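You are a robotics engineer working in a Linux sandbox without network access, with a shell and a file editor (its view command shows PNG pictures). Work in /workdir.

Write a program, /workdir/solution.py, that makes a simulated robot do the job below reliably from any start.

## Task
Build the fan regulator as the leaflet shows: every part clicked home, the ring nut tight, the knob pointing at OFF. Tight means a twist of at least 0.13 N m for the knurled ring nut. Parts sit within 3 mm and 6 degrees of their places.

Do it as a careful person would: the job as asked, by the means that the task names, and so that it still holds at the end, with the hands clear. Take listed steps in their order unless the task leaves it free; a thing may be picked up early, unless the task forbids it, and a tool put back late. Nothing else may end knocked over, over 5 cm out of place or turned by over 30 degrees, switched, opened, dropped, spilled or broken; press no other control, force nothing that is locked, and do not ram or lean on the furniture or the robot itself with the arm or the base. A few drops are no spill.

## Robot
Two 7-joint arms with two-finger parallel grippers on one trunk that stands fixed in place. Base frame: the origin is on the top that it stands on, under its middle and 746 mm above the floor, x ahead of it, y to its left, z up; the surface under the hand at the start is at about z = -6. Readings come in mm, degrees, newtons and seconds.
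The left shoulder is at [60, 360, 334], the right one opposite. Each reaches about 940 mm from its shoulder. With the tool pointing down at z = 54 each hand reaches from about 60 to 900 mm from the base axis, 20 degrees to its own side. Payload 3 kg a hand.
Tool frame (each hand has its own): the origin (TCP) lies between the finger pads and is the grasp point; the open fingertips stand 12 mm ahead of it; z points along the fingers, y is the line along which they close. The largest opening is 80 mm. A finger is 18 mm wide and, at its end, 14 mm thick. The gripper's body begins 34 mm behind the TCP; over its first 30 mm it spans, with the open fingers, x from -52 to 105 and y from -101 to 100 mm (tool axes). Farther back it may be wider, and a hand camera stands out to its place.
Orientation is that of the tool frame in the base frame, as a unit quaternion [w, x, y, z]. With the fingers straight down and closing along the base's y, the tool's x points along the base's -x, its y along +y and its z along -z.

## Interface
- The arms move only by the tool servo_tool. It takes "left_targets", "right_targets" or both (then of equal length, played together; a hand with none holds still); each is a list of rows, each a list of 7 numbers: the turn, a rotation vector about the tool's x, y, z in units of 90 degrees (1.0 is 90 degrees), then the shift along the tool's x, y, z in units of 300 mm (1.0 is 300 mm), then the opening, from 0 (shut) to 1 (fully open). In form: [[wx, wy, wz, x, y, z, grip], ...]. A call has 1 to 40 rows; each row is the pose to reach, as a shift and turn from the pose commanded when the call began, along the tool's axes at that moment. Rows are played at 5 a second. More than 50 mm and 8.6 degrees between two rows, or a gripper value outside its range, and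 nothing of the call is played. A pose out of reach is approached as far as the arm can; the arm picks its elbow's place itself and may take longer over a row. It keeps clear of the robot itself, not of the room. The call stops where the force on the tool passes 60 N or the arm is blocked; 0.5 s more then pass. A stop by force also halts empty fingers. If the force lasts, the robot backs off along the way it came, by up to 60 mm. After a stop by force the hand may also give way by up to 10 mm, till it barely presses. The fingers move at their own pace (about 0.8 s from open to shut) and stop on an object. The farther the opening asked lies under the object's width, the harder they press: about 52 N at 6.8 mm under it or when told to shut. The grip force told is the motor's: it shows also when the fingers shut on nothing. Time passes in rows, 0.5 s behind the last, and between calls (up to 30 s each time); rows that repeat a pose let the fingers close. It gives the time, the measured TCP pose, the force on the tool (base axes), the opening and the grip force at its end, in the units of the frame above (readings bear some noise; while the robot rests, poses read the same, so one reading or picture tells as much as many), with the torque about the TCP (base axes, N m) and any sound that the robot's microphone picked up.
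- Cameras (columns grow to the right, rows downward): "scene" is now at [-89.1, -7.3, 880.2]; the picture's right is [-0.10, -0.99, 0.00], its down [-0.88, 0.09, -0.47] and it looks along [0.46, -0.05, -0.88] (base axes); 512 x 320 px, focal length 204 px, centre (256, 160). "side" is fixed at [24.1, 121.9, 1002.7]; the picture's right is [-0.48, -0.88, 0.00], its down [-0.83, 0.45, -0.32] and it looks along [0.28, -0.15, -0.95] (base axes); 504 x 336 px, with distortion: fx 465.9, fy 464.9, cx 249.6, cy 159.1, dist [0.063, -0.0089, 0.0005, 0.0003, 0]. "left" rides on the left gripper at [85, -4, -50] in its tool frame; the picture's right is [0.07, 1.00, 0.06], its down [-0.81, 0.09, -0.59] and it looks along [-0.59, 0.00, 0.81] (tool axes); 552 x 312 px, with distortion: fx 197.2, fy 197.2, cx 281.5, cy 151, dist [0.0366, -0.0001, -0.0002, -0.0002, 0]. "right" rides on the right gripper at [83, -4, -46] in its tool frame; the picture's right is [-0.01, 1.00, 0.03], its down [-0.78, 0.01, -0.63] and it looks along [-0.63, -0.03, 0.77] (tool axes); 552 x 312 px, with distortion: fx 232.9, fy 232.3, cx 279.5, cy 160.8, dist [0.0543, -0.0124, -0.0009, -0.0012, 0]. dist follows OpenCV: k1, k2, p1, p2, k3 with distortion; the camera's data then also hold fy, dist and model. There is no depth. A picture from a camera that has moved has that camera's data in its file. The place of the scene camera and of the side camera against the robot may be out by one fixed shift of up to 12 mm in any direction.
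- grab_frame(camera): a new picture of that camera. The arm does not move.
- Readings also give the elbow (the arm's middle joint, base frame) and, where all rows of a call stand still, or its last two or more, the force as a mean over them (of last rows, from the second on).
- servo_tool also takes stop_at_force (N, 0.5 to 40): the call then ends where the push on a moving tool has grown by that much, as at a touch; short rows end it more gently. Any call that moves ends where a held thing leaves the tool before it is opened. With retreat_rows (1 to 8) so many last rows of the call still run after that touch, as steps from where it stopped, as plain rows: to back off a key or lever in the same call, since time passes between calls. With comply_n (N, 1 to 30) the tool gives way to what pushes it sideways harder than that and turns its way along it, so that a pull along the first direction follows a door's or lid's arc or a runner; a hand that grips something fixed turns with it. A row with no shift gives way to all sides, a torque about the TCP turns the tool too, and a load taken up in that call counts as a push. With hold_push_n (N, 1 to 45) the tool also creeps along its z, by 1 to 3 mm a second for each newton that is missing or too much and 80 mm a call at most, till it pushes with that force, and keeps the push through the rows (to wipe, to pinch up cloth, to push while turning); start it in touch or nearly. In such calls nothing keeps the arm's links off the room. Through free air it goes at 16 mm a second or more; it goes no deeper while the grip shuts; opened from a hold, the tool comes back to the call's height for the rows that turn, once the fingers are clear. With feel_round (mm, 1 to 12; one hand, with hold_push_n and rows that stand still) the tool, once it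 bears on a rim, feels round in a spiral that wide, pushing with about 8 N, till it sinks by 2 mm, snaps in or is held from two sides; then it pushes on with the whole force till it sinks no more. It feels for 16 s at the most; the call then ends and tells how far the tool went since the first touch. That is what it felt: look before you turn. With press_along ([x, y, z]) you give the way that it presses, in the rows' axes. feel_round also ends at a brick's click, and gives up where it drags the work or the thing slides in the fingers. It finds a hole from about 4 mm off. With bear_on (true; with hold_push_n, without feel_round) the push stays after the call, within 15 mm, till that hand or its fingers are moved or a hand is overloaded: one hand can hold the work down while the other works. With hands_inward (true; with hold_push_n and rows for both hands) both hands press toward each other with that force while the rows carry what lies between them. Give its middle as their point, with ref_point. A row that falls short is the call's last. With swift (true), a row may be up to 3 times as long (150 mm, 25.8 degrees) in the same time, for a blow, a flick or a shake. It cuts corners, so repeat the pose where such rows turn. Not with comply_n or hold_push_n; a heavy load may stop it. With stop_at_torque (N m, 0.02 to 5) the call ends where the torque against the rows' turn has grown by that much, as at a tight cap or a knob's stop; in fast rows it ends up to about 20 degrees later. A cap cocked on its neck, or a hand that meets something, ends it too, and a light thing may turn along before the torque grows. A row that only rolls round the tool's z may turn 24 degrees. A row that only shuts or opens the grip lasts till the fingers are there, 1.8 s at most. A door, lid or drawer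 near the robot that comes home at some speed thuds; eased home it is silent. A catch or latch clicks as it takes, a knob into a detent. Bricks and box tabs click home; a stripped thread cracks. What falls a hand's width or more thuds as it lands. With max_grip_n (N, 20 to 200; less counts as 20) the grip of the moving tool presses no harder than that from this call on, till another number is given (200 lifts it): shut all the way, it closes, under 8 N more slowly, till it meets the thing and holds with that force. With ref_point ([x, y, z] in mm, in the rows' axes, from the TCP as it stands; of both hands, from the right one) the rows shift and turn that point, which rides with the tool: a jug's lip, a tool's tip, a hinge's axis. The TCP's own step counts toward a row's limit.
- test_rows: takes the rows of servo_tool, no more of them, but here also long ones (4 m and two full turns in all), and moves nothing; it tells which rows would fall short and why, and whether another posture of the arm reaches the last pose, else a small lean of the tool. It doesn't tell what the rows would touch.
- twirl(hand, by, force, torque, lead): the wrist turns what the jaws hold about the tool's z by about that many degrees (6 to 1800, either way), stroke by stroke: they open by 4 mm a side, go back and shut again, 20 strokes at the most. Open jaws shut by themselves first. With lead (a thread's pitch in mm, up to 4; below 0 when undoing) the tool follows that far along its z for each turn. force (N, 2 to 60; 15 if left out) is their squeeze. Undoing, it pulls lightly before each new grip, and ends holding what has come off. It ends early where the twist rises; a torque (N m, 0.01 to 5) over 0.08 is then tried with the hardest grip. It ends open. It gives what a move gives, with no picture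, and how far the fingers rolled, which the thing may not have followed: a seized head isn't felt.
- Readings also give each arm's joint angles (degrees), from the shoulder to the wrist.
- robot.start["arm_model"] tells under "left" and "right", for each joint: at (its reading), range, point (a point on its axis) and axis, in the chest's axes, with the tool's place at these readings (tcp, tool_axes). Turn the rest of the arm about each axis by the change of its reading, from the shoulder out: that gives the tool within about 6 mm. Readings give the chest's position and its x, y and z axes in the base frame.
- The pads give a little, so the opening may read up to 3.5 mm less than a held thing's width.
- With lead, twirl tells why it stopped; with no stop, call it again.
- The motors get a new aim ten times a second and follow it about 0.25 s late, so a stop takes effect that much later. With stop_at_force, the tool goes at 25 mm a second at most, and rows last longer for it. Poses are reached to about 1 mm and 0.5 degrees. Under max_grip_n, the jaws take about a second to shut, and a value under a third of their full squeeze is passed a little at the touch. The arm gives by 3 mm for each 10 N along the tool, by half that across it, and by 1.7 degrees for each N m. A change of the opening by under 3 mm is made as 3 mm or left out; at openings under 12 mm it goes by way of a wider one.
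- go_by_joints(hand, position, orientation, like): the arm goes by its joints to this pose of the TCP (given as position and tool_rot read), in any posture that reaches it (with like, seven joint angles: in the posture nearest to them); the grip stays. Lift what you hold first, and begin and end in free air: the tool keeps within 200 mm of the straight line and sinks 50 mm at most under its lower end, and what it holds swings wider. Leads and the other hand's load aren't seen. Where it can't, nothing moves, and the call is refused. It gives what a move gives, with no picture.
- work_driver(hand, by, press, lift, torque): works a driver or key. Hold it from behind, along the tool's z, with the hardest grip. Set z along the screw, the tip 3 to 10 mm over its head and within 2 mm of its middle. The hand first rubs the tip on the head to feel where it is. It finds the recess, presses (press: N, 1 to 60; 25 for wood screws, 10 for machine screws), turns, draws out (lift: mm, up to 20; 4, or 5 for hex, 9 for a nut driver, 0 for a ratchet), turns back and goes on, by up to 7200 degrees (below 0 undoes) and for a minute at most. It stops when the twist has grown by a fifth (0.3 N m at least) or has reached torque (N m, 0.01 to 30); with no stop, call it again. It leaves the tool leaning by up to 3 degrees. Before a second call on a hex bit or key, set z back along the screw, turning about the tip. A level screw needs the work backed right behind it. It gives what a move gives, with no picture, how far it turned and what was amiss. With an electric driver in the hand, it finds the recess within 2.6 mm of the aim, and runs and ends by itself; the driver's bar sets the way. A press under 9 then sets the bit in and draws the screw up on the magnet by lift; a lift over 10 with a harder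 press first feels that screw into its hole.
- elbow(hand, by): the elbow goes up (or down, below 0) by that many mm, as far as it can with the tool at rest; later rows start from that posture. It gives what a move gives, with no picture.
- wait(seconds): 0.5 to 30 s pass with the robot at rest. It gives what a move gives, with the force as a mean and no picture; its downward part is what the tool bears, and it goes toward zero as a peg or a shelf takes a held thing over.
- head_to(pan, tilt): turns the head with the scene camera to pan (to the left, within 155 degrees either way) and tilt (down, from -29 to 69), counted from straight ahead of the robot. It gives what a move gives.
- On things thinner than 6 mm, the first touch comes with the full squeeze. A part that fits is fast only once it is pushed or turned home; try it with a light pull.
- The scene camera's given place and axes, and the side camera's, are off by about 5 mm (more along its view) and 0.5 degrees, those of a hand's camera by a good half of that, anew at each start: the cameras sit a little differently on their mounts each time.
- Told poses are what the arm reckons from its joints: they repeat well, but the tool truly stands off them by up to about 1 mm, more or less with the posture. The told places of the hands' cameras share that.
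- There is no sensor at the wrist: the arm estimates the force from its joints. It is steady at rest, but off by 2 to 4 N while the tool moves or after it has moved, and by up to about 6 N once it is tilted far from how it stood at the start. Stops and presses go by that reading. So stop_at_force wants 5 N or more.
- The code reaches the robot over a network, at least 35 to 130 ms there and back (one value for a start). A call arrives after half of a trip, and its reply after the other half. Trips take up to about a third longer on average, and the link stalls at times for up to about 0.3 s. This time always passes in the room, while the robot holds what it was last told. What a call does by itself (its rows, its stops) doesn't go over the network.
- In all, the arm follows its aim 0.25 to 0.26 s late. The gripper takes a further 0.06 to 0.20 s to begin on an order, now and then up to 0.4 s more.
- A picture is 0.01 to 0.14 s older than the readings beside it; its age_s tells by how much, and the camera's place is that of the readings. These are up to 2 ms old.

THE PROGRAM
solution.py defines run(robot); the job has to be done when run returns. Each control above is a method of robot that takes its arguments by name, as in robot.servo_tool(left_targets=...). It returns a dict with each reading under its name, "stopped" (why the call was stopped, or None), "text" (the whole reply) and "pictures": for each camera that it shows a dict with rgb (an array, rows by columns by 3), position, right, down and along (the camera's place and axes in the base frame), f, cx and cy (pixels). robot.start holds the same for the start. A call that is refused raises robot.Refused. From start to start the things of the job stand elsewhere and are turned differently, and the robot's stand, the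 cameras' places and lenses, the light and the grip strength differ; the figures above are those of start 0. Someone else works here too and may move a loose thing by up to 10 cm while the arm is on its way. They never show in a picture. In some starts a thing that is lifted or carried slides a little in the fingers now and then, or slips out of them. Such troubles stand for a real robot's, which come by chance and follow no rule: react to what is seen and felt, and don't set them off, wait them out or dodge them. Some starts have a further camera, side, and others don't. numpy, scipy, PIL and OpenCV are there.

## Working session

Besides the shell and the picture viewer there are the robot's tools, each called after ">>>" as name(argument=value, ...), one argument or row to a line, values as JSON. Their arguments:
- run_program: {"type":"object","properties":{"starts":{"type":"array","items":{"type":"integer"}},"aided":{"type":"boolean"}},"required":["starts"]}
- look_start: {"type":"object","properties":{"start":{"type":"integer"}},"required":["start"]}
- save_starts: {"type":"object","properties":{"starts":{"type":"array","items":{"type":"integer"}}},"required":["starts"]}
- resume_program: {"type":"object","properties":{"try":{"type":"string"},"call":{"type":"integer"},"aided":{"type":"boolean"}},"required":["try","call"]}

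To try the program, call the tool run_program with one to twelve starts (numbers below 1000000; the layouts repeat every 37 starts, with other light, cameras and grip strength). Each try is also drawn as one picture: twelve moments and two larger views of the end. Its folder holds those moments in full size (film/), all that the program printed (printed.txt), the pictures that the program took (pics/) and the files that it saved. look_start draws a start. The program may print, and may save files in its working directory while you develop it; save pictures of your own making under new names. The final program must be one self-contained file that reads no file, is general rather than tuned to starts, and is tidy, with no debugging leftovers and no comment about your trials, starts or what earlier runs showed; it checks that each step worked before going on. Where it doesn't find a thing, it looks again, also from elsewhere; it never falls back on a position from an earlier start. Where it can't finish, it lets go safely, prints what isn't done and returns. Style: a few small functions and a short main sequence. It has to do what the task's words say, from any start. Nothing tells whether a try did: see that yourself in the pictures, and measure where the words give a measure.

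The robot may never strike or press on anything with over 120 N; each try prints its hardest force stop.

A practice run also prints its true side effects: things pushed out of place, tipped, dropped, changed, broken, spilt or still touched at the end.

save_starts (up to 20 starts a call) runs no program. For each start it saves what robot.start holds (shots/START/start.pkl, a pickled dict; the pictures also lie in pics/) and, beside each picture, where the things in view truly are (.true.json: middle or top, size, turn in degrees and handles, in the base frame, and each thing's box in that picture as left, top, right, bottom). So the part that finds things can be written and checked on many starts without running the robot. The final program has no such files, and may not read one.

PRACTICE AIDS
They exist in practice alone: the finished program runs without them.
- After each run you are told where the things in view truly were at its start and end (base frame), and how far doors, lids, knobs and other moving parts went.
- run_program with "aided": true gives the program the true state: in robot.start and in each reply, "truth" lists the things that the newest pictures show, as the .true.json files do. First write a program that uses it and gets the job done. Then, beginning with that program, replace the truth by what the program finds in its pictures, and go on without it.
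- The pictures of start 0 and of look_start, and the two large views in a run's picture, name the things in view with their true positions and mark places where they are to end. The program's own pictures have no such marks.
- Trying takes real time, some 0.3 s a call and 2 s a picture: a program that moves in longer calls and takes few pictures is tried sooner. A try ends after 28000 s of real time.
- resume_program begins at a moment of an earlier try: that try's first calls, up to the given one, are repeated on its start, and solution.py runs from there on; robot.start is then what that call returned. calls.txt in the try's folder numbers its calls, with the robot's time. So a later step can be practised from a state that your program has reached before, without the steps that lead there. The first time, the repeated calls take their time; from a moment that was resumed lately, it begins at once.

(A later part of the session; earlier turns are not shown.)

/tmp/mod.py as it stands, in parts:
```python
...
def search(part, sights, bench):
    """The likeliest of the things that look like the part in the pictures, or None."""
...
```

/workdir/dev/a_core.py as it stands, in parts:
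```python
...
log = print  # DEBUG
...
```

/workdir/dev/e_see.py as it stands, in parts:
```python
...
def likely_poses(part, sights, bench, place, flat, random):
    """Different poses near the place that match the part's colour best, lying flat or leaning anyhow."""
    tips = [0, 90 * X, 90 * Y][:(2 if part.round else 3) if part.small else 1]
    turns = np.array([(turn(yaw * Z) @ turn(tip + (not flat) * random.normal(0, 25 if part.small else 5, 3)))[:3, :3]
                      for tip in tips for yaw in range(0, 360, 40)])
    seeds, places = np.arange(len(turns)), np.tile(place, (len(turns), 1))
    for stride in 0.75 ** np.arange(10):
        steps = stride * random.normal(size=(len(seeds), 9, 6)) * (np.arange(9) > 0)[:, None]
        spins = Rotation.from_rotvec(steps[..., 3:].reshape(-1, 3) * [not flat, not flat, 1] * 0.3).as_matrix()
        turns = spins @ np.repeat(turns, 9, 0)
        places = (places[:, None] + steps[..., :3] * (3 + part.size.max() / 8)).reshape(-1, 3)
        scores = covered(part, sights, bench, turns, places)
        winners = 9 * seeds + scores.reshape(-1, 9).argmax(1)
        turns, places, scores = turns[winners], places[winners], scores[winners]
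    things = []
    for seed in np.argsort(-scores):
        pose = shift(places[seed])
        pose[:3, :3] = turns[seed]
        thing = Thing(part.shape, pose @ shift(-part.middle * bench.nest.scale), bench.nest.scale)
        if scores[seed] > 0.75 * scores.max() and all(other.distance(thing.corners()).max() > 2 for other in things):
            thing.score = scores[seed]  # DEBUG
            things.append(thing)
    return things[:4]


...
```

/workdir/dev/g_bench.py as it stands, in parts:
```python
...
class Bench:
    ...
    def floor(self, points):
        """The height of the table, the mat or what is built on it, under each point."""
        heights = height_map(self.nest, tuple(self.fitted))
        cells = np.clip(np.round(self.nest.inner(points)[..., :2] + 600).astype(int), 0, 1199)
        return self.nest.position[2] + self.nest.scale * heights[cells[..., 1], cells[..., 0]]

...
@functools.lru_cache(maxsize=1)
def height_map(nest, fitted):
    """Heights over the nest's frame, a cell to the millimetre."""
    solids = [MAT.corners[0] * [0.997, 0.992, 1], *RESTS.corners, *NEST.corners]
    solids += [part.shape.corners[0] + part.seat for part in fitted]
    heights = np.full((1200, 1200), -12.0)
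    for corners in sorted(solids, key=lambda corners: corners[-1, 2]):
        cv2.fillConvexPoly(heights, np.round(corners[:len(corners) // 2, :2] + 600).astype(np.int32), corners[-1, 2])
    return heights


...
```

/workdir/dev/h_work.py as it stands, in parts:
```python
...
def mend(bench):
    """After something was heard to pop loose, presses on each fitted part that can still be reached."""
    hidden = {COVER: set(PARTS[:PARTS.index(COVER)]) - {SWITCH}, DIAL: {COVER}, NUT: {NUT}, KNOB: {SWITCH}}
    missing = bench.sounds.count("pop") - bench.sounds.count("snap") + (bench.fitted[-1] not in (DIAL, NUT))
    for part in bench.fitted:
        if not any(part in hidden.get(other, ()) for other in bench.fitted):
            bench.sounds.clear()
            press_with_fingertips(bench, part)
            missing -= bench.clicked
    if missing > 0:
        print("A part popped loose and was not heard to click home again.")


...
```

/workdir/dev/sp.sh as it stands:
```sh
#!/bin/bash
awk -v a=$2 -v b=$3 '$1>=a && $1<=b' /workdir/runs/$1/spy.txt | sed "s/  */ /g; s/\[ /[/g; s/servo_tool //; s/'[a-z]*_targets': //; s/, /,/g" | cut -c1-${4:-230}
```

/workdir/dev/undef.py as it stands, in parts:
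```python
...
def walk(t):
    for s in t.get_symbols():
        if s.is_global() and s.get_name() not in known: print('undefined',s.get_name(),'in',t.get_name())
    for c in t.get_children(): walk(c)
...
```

```bash
cd /workdir/runs; for d in 06[6-9]_* 07[0-3]_*; do [ -f $d/spy.txt ] || continue; python3 - $d <<'E'
import sys,re
L=open(sys.argv[1]+'/spy.txt').read().split('\n')
k=0;out=[];first=None
for l in L:
    if "'max_grip_n': 20}" in l:
        k+=1
        if first is None: first=l.split()[0]
    if 'pop' in l: out.append((k-1,l.split()[2],re.search(r"'heard': '([^']*)'",l).group(1) if 'heard' in l else ''))
if out: print(sys.argv[1],'first call',first,'strokes',k-1,out)
E
done
```

```text
066_start1026 first call 1230 strokes 10 [(8, 'servo_tool', 'pop')]
066_start1033 first call 760 strokes 10 [(1, 'servo_tool', 'pop')]
066_start1037 first call 883 strokes 10 [(1, 'servo_tool', 'pop')]
066_start1039 first call 794 strokes 10 [(1, 'servo_tool', 'pop')]
066_start6 first call 1013 strokes 11 [(1, 'servo_tool', 'pop'), (11, 'servo_tool', 'pop')]
067_start1026 first call 1010 strokes 10 [(4, 'servo_tool', 'pop')]
067_start1033 first call 813 strokes 10 [(1, 'servo_tool', 'pop'), (8, 'servo_tool', 'pop')]
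067_start2002 first call 1116 strokes 11 [(1, 'servo_tool', 'pop')]
067_start6 first call 804 strokes 11 [(1, 'servo_tool', 'pop'), (11, 'servo_tool', 'pop')]
071_start2008 first call 890 strokes 11 [(1, 'servo_tool', 'pop')]
071_start2015 first call 1004 strokes 12 [(7, 'servo_tool', 'pop')]
071_start2016 first call 1016 strokes 11 [(8, 'servo_tool', 'pop')]
072_start2020 first call 710 strokes 10 [(4, 'servo_tool', 'pop')]
072_start2023 first call 1035 strokes 10 [(1, 'servo_tool', 'pop')]
072_start2024 first call 849 strokes 10 [(1, 'servo_tool', 'pop'), (5, 'servo_tool', 'pop')]
073_start2027 first call 724 strokes 10 [(2, 'servo_tool', 'pop')]
073_start2030 first call 845 strokes 11 [(3, 'servo_tool', 'pop')]
073_start2033 first call 868 strokes 11 [(1, 'servo_tool', 'pop'), (10, 'servo_tool', 'pop'), (11, 'servo_tool', 'pop')]
```

```bash
cd /workdir/dev; cp /workdir/solution.py /workdir/dev/old/final74.py; cat > x14.py <<'E'
import numpy as np
FORCE=4
def run(robot):
    r=robot.start; side=min(('left','right'),key=lambda s:r[s+'_position'][2])
    def show(k,r): print(k,round(r['t']),r[side+'_position'],r[side+'_contact_force'],r[side+'_width'],np.round(r[side+'_joint angles']).tolist(),r.get('fingers rolled'),r.get('heard'),(r['stopped'] or '')[:90])
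    show('s',{**r,'stopped':None})
    for k in range(9):
        r=robot.twirl(hand=side,by=360,force=FORCE,lead=1.45); show(k,r)
        if r['stopped'] and 'twist' in r['stopped']: break
    r=robot.twirl(hand=side,by=80,force=30,torque=0.25,lead=1.45); show('T',r)
E
cp x14.py ../solution.py; ./sp.sh 073_start2033 862 880; ./sp.sh 072_start2024 845 858
```

```text
862 t1394 l {6,'stop_at_force': 6} [365.7,-8.8,71.7] [-0.2,-0.7,-1.2] [0.04,-0.22,0.13] 21.4 49.1 [37,19,12,141,-10,21,7] 
864 t1395 l {1,'max_grip_n': 200} [365.6,-8.9,71.7] [-1.0,-0.9,-0.7] [0.06,-0.31,0.08] 31.3 0.0 [37,19,12,141,-10,22,8] 
865 t1397 l {6} [365.5,-9.2,71.9] [-1.5,0.4,0.2] [-0.12,-0.12,0.13] 31.3 0.0 [31,19,17,141,-16,22,-19] 
866 t1398 l {1,'stop_at_force': 8} [364.1,-8.0,67.3] [-1.7,0.0,-0.2] [-0.1,-0.17,0.12] 31.3 0.1 [31,20,17,141,-16,21,-19] 
867 t1398 l {1} [364.0,-8.9,67.4] [-2.0,0.0,-0.8] [-0.03,-0.17,0.18] 31.3 0.1 [31,20,17,141,-16,21,-18] 
868 t1400 l {1,'max_grip_n': 20} [364.1,-8.9,67.4] [-2.0,0.1,-0.5] [-0.06,-0.15,0.18] 20.5 19.5 [31,20,17,141,-16,21,-18] 
869 t1401 l {1,'max_grip_n': 200} [364.0,-8.9,67.3] [-2.0,0.0,-0.8] [-0.05,-0.16,0.17] 31.6 0.1 [31,20,17,141,-16,21,-18] 
870 t1404 l {14} [363.9,-9.1,68.9] [-0.4,-0.2,0.4] [0.02,-0.14,0.01] 31.6 0.1 [50,19,0,141,-1,20,61] 
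871 t1405 l {1,'stop_at_force': 8} [363.9,-7.8,67.7] [0.0,-0.4,0.0] [0.02,-0.16,-0.03] 31.6 0.0 [50,19,0,141,-1,20,61] 
872 t1406 l {1} [363.6,-7.8,66.9] [-0.2,-0.3,0.9] [0.09,-0.19,-0.04] 31.6 0.0 [49,19,1,141,0,20,60] 
873 t1407 l {1} [363.5,-8.8,66.7] [-0.2,-0.3,0.6] [0.07,-0.22,-0.03] 31.6 0.0 [49,19,1,141,-1,20,60] 
874 t1408 l {1} [364.6,-8.6,66.8] [0.3,-0.4,0.6] [0.11,-0.09,0.02] 31.6 0.1 [50,19,1,141,-1,20,61] 
875 t1408 l {1} [364.5,-8.7,66.7] [0.0,0.0,0.0] [0.05,-0.18,0.08] 31.6 0.0 [49,19,1,141,-1,21,60] 
876 t1410 l {1,'max_grip_n': 20} [364.7,-8.8,67.2] [0.2,0.1,-0.6] [-0.07,-0.11,0.16] 20.5 18.9 [49,19,1,141,-1,21,60] 
877 t1418 l {35} [363.0,-8.8,66.2] [1.0,1.7,4.9] [0.04,0.12,0.19] 20.5 19.0 [8,25,37,139,-38,25,-117] {'heard': 'pop'}
878 t1418 l {1} [363.4,-8.9,66.3] [-4.3,-0.1,7.1] [-0.13,-0.11,0.15] 20.5 18.6 [6,26,39,139,-38,26,-123] 
880 t1420 l {1,'max_grip_n': 200} [363.3,-8.8,66.2] [-1.3,0.9,0.4] [-0.13,-0.07,0.13] 31.6 0.1 [6,26,39,139,-38,26,-123] {'heard': 'snap'}
845 t1338 r {1,'max_grip_n': 200} [351.1,-42.2,79.3] [1.9,0.6,2.8] [-0.17,0.17,0.11] 31.2 0.0 [86,15,-34,149,25,20,-18] 
846 t1340 r {9} [350.5,-41.6,78.8] [2.0,0.8,0.7] [-0.07,0.12,0.08] 31.2 0.0 [74,13,-23,150,17,19,-73] 
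847 t1341 r {1,'stop_at_force': 8} [350.4,-43.2,74.4] [2.3,1.0,2.1] [-0.14,0.17,0.1] 31.2 0.1 [74,14,-23,150,18,18,-73] 
848 t1342 r {1} [349.9,-42.4,73.9] [1.9,1.9,0.5] [-0.26,0.07,0.08] 31.2 0.0 [74,14,-23,150,18,18,-73] 
849 t1343 r {1,'max_grip_n': 20} [350.0,-42.4,74.0] [1.7,2.1,0.7] [-0.26,0.06,0.07] 22.2 15.4 [74,14,-23,150,18,18,-73] 
850 t1344 r {1,'max_grip_n': 200} [350.0,-42.4,73.9] [2.3,1.7,0.5] [-0.25,0.13,0.05] 31.2 0.0 [74,14,-23,150,18,18,-73] 
851 t1347 r {13} [350.0,-42.8,76.1] [1.1,1.6,1.4] [-0.29,0.12,0.1] 31.2 0.1 [55,12,-7,150,4,18,-153] 
852 t1348 r {1,'stop_at_force': 8} [350.2,-41.5,74.1] [1.8,0.9,1.9] [-0.22,0.18,0.1] 31.2 0.1 [55,13,-7,150,4,17,-153] 
853 t1349 r {1} [349.8,-42.7,73.9] [2.3,-0.1,1.6] [-0.11,0.25,0.12] 31.2 0.0 [55,13,-6,150,5,17,-154] 
854 t1350 r {1,'max_grip_n': 20} [349.8,-42.4,73.9] [2.2,-0.4,1.6] [-0.05,0.25,0.09] 22.2 16.0 [55,13,-6,150,5,17,-154] 
855 t1357 r {30} [350.0,-42.3,73.4] [1.7,2.0,4.5] [-0.27,0.33,0.08] 21.9 18.5 [99,20,-44,148,39,22,32] {'heard': 'pop'}
857 t1358 r {1,'max_grip_n': 200} [350.0,-42.5,73.3] [2.9,1.1,0.8] [-0.24,0.37,0.02] 32.1 0.1 [99,20,-44,148,39,22,33] {'heard': 'snap'}
858 t1365 r {30} [349.5,-42.5,73.9] [2.2,0.8,1.5] [-0.19,0.18,0.03] 32.1 0.1 [54,13,-6,150,3,17,-153] 
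```

>>> resume_program(
  try="073_start2033",
  call=867,
)

```text
start 2033: the program ran to its end; ended at 1647 s after 10 calls; force stops 0; side effects: the hand isn't clear of fr small; picture: runs/075_start2033/film.png
truly, at the start (base frame, mm): dial plate middle [383.0, -288.0, 18.0], turned -7.0 degrees; circuit board middle [424.0, 195.0, 19.0], turned 73.0 degrees; rotary switch middle [211.0, 46.0, 5.0], turned 174.0 degrees; large capacitor middle [534.0, 238.0, -2.0], turned -149.0 degrees; medium capacitor middle [358.0, 130.0, 9.0], turned 33.0 degrees; small capacitor middle [398.0, 108.0, 8.0], turned 132.0 degrees; ceramic resistor middle [290.0, -11.0, 8.0], turned 0.0 degrees; terminal block middle [479.0, -363.0, -3.0], turned -3.0 degrees; regulator cover middle [400.0, -114.0, 21.0], turned 11.0 degrees; knurled ring nut middle [178.0, -259.0, -4.0], turned -23.0 degrees; regulator knob middle [206.0, -45.0, 1.0], turned 55.0 degrees; fan regulator leaflet middle [599.0, -78.0, 125.0], turned -97.0 degrees; yellow link lead middle [233.0, -508.0, -6.0]; regulator base middle [364.0, -8.0, 14.0], turned -96.0 degrees; regulator kit board middle [354.0, -7.0, 4.0], turned -96.0 degrees
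truly, at the end (base frame, mm): dial plate middle [364.0, -9.0, 44.0], turned -95.0 degrees; circuit board middle [364.0, -9.0, 19.0], turned -95.0 degrees; rotary switch middle [364.0, -9.0, 43.0], turned 86.0 degrees; large capacitor middle [366.0, 18.0, 27.0], turned 85.0 degrees; medium capacitor middle [368.0, 35.0, 26.0], turned 85.0 degrees; small capacitor middle [362.0, -32.0, 25.0], turned 86.0 degrees; ceramic resistor middle [361.0, -44.0, 26.0], turned -95.0 degrees; terminal block middle [359.0, -58.0, 26.0], turned -95.0 degrees; regulator cover middle [364.0, -9.0, 29.0], turned -95.0 degrees; knurled ring nut middle [364.0, -9.0, 50.0], turned -154.0 degrees; regulator knob middle [206.0, -45.0, 1.0], turned 55.0 degrees; regulator base middle [364.0, -9.0, 14.0], turned -95.0 degrees; regulator kit board middle [354.0, -7.0, 4.0], turned -96.0 degrees; fan regulator leaflet middle [599.0, -78.0, 125.0], turned -97.0 degrees
s 1398 [363.9, -8.8, 67.4] [-2.0, 0.0, -0.8] 31.3 [31.0, 20.0, 17.0, 141.0, -16.0, 21.0, -18.0] None None 
0 1416 [364.8, -7.8, 66.0] [0.8, 0.1, -0.7] 20.5 [-6.0, 32.0, 50.0, 137.0, -52.0, 32.0, -174.0] 360.0 pop it has come off its thread and is still held
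1 1443 [365.0, -7.5, 64.6] [-0.4, 0.5, -0.4] 32.5 [-8.0, 34.0, 52.0, 137.0, -54.0, 33.0, -173.0] 360.0 snap 
2 1470 [364.4, -7.3, 63.6] [-1.7, -0.5, -0.7] 32.5 [-8.0, 34.0, 52.0, 137.0, -56.0, 33.0, -172.0] 360.0 None 
3 1497 [364.2, -7.7, 62.5] [0.2, 0.0, -0.8] 32.5 [-9.0, 35.0, 52.0, 137.0, -56.0, 33.0, -172.0] 360.0 None 
4 1524 [364.2, -7.6, 60.8] [-1.4, -0.1, -0.7] 32.5 [-9.0, 36.0, 53.0, 137.0, -57.0, 33.0, -171.0] 360.0 None 
5 1551 [364.5, -7.6, 59.5] [-1.2, -0.1, -1.7] 32.5 [-10.0, 36.0, 53.0, 136.0, -58.0, 33.0, -171.0] 360.0 None 
6 1582 [364.4, -7.8, 58.5] [-1.0, 1.5, -0.2] 21.7 [26.0, 22.0, 20.0, 140.0, -22.0, 20.0, -1.0] 225.0 None it has come off its thread and is still held
7 1608 [364.2, -8.1, 58.7] [-1.7, 0.2, 0.1] 34.1 [30.0, 21.0, 17.0, 141.0, -18.0, 19.0, 14.0] 42.0 None it turns too hard, or the strokes slip, at about 0.44 N m
8 1635 [363.5, -8.3, 58.5] [1.8, -0.7, 0.0] 33.2 [30.0, 21.0, 17.0, 140.0, -18.0, 20.0, 14.0] 60.0 None it turns too hard, or the strokes slip, at about 0.38 N m
T 1647 [363.4, -8.1, 58.4] [-1.2, -1.0, 0.1] 33.8 [28.0, 22.0, 19.0, 140.0, -20.0, 20.0, 6.0] 2.0 None the twist at the wrist rose to the torque asked for
```

```bash
cd /workdir/dev; grep -n -A3 "Refused as refusal" a_core.py; cat mkf.sh; sed -n 806,884p old/final74.py; cat > /tmp/unused.py <<'E'
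import ast,sys,collections
src=open(sys.argv[1]).read(); T=ast.parse(src)
loads=collections.Counter(n.id for n in ast.walk(T) if isinstance(n,ast.Name) and isinstance(n.ctx,ast.Load))
attrs=collections.Counter(n.attr for n in ast.walk(T) if isinstance(n,ast.Attribute) and isinstance(n.ctx,ast.Load))
for n in T.body:
    names=[n.name] if isinstance(n,(ast.FunctionDef,ast.ClassDef)) else [x.id for t in getattr(n,'targets',[]) for x in ast.walk(t) if isinstance(x,ast.Name)] if isinstance(n,ast.Assign) else [a.asname or a.name for a in n.names] if isinstance(n,(ast.Import,ast.ImportFrom)) else []
    for k in names:
        if not loads[k]: print('unused global',k)
for n in ast.walk(T):
    if isinstance(n,ast.ClassDef):
        for f in n.body:
            if isinstance(f,ast.FunctionDef) and not attrs[f.name] and not f.name.startswith('__'): print('unused method',f.name)
    if isinstance(n,ast.Attribute) and isinstance(n.ctx,ast.Store) and not attrs[n.attr]: print('unused attr',n.attr)
    if isinstance(n,ast.FunctionDef):
        L={x.id for x in ast.walk(n) if isinstance(x,ast.Name) and isinstance(x.ctx,ast.Load)}
        S={x.id for x in ast.walk(n) if isinstance(x,ast.Name) and isinstance(x.ctx,ast.Store)}|{a.arg for a in n.args.args}|{h.name for h in ast.walk(n) if isinstance(h,ast.ExceptHandler) and h.name}
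        for k in S-L-{'_','self'}: print('unused local',n.name,k)
        if n.end_lineno-n.lineno>26: print('long',n.name,n.end_lineno-n.lineno)
E
python3 /tmp/unused.py old/final74.py
```

```text
169:        except self.robot.Refused as refusal:
170-            raise Failed(f"the robot refused a call ({refusal})") from refusal
171-
172-    def note(self, reply):
--
232:        except self.robot.Refused as refusal:
233-            log("   refused", refusal)  # DEBUG
234-            return False
235-        if "fall short" in reply["text"]: log("   short", self.side, poses[-1][:3, 3], self.posture(poses[-1]), len(poses), reply["text"].split("(")[1][:70])  # DEBUG
#!/bin/bash
cd /workdir/dev; cat a_core.py b_fit.py c_kit.py d_move.py e_see.py f_plan.py g_bench.py h_work.py | grep -v '# DEBUG' | python -c "
import sys,re
s=sys.stdin.read(); s=re.sub(r'\n+(# -{20})',r'\n\n\n\1',s); sys.stdout.write(s.rstrip()+'\n')" > /workdir/solution.py; python undef.py /workdir/solution.py; python -m py_compile /workdir/solution.py; wc /workdir/solution.py
                odd = strangeness(self.tone[near], usual[::len(usual) // 3000 + 1])
                self.standout[near] = np.clip((odd - 2.5) / 2, 0, self.standout[near])
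        self.standout = cv2.dilate(cv2.erode(self.standout, np.ones((5, 5))), np.ones((3, 3)))
        self.tone[..., 2] -= level

    def round_a_hole(self):
        """Which pixels ring a dark spot as the nut's face does. On wood of its colour, only that gives it away."""
        size, tone = self.view.rgb.shape[1::-1], self.tone[::2, ::2]
        pixels = np.stack(np.meshgrid(*[np.arange(0, n, 2) for n in size]), -1)
        face = self.view.on_plane(pixels, self.nest.outer(-5 * Z)[2]).reshape(tone.shape)
        around = np.array([self.view.project(face + step) / 2 for step in ring(circle(16), 0)])
        brass = np.where(has_colour(tone, BRASS), tone[..., 2], -9)
        holes = np.float32(sample(brass, around).min(0) > cv2.blur(tone[..., 2], (3, 3)) + 0.08)
        return cv2.resize(sample(holes, around).sum(0).clip(0, 1), size)

    def evidence(self, colour, points):
        """From 1 where the picture shows a thing of this colour at a point to -1 where not; 0 where it can't tell."""
        if colour not in self.maps:
            votes = 2 * has_colour(self.tone, colour) * self.standout - 1
            if colour is BRASS:
                votes[(votes < 0) & has_colour(self.tone, GLARE) & (self.standout > 0.9)] = 0
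                votes = np.maximum(votes, 2 * self.round_a_hole() - 1)
            self.maps[colour] = np.pad((votes * self.seen)[1:-1, 1:-1], 1).astype(np.float32)
        return sample(self.maps[colour], self.view.project(points))


CELL = 3.0
GROUND = np.stack(np.meshgrid(np.arange(30, 620, CELL), np.arange(-600, 680, CELL), [0]), -1)[:, :, 0]


def coolness(views, points):
    """How much bluer than wood the points look in the views; zero where they aren't seen."""
    total, count = 0, 0.1
    for view in views:
        seen = in_sight(view, points.reshape(-1, 3)).reshape(points.shape[:-1])
        total, count = total + seen * sample(0.3 - tones(view)[..., :2].sum(-1), view.project(points)), count + seen
    return total / count


def find_mat(views):
    """The mat, as the bluest rectangle of its size in the views, and how well its edges fit."""
    ground, options = cv2.blur(coolness(views, GROUND), (11, 11)), []
    for yaw in range(-120, -59, 2):
        corners = apply(turn(yaw * Z), 0.96 * MAT.corners[0][:4])[:, :2] / CELL + 125
        rectangle = cv2.fillConvexPoly(np.zeros((251, 251)), np.round(corners).astype(np.int32), 1)
        score = cv2.filter2D(ground, -1, rectangle, borderType=cv2.BORDER_CONSTANT)
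        options.append((score.max(), shift(GROUND.reshape(-1, 3)[score.argmax()]) @ turn(yaw * Z)))
    return fit(Thing(MAT, best(options), 0.96), views, [20, 20, 20, 0, 0, 3, 0.05], (16, 8, 4, 4, 3))


def find_leaflet(views, nest):
    """The leaflet, as the sheet that leans behind the mat, and how well its edges fit."""
    guesses = [Thing(LEAFLET, nest.frame(x, 162, -7) @ turn(LEAFLET_LEAN * X)) for x in range(-160, 161, 4)]
    feet = np.array([guess.outer(np.mgrid[-210:211:4, 8:40:4, :1].T.reshape(-1, 3)) for guess in guesses])
    return fit(guesses[coolness(views, feet).sum(1).argmax()], views, [10, 10, 0, 0, 0, 4], (12, 6, 3, 2))


def likely_places(part, sights, bench):
    """Scores and places of the patches that have the part's colour and size."""
    places = GROUND + (cv2.dilate(bench.floor(GROUND), np.ones((3, 3)))[..., None] + 0.8 * part.size.min()) * Z
    votes = np.array([sight.evidence(part.colours[0], places) for sight in sights])
    shown = np.maximum(votes, 0).sum(0) / (np.sum(votes != 0, 0) + 0.3)
    radius = np.sqrt(np.prod(np.sort(part.size)[1:]) / np.pi) / CELL
    score = cv2.GaussianBlur(shown, (0, 0), 0.6 * radius) - cv2.GaussianBlur(shown, (0, 0), 1.5 * radius)
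    peaks = (score == cv2.dilate(score, np.ones((9, 9)))) & (score > 0.12)
    return zip(score[peaks], places[peaks])


CUBE = np.vstack([np.roll([[side, a, b] for a in np.linspace(-5, 5, 6) / 6 for b in np.linspace(-5, 5, 6) / 6], k, 1)
                  for side in (1, -1) for k in range(3)])


def patches(part):
    """For each coloured solid of the part: its colour, points over its surface, and their areas as vectors."""
    for colour, corners, (normals, offsets) in zip(part.colours, part.shape.corners, part.shape.hulls):
        middle, half = corners.mean(0), np.ptp(corners, axis=0) / 2
        planes = normals / (offsets - normals @ middle)[:, None]
        depths = CUBE * half @ planes.T
        reach = 1 / depths.max(1, keepdims=True)
long fit 32
unused local height_map nest
unused local can_follow refusal
```

```bash
cd /workdir/dev; mkdir -p old/v74; cp [a-h]_*.py old/v74/; python3 - <<'E'
def sub(f,a,b):
    s=open(f).read(); assert s.count(a)==1,(f,a,s.count(a)); open(f,'w').write(s.replace(a,b))
sub('a_core.py','''        except self.robot.Refused as refusal:
            log("   refused", refusal)  # DEBUG
''','''        except self.robot.Refused:
''')
sub('g_bench.py','height_map(self.nest, tuple(self.fitted))','height_map(tuple(self.fitted))')
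sub('g_bench.py','def height_map(nest, fitted):','def height_map(fitted):')
sub('e_see.py','        spins = Rotation.from_rotvec','        twists = Rotation.from_rotvec')
sub('e_see.py','turns = spins @ np.repeat','turns = twists @ np.repeat')
sub('h_work.py','''    if missing > 0:
        print("A part popped loose and was not heard to click home again.")
''','''    print("A part popped loose and", "was not heard to click home again." if missing > 0 else "clicked home again.")
''')
E
./mkf.sh; awk 'length>120' ../solution.py; python3 /tmp/unused.py ../solution.py; diff old/final74.py ../solution.py
```

```text
 1748 10683 83899 /workdir/solution.py
long fit 32
230c230
<         except self.robot.Refused as refusal:
---
>         except self.robot.Refused:
911,912c911,912
<         spins = Rotation.from_rotvec(steps[..., 3:].reshape(-1, 3) * [not flat, not flat, 1] * 0.3).as_matrix()
<         turns = spins @ np.repeat(turns, 9, 0)
---
>         twists = Rotation.from_rotvec(steps[..., 3:].reshape(-1, 3) * [not flat, not flat, 1] * 0.3).as_matrix()
>         turns = twists @ np.repeat(turns, 9, 0)
1235c1235
<         heights = height_map(self.nest, tuple(self.fitted))
---
>         heights = height_map(tuple(self.fitted))
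1273c1273
< def height_map(nest, fitted):
---
> def height_map(fitted):
1600,1601c1600
<     if missing > 0:
<         print("A part popped loose and was not heard to click home again.")
---
>     print("A part popped loose and", "was not heard to click home again." if missing > 0 else "clicked home again.")
```

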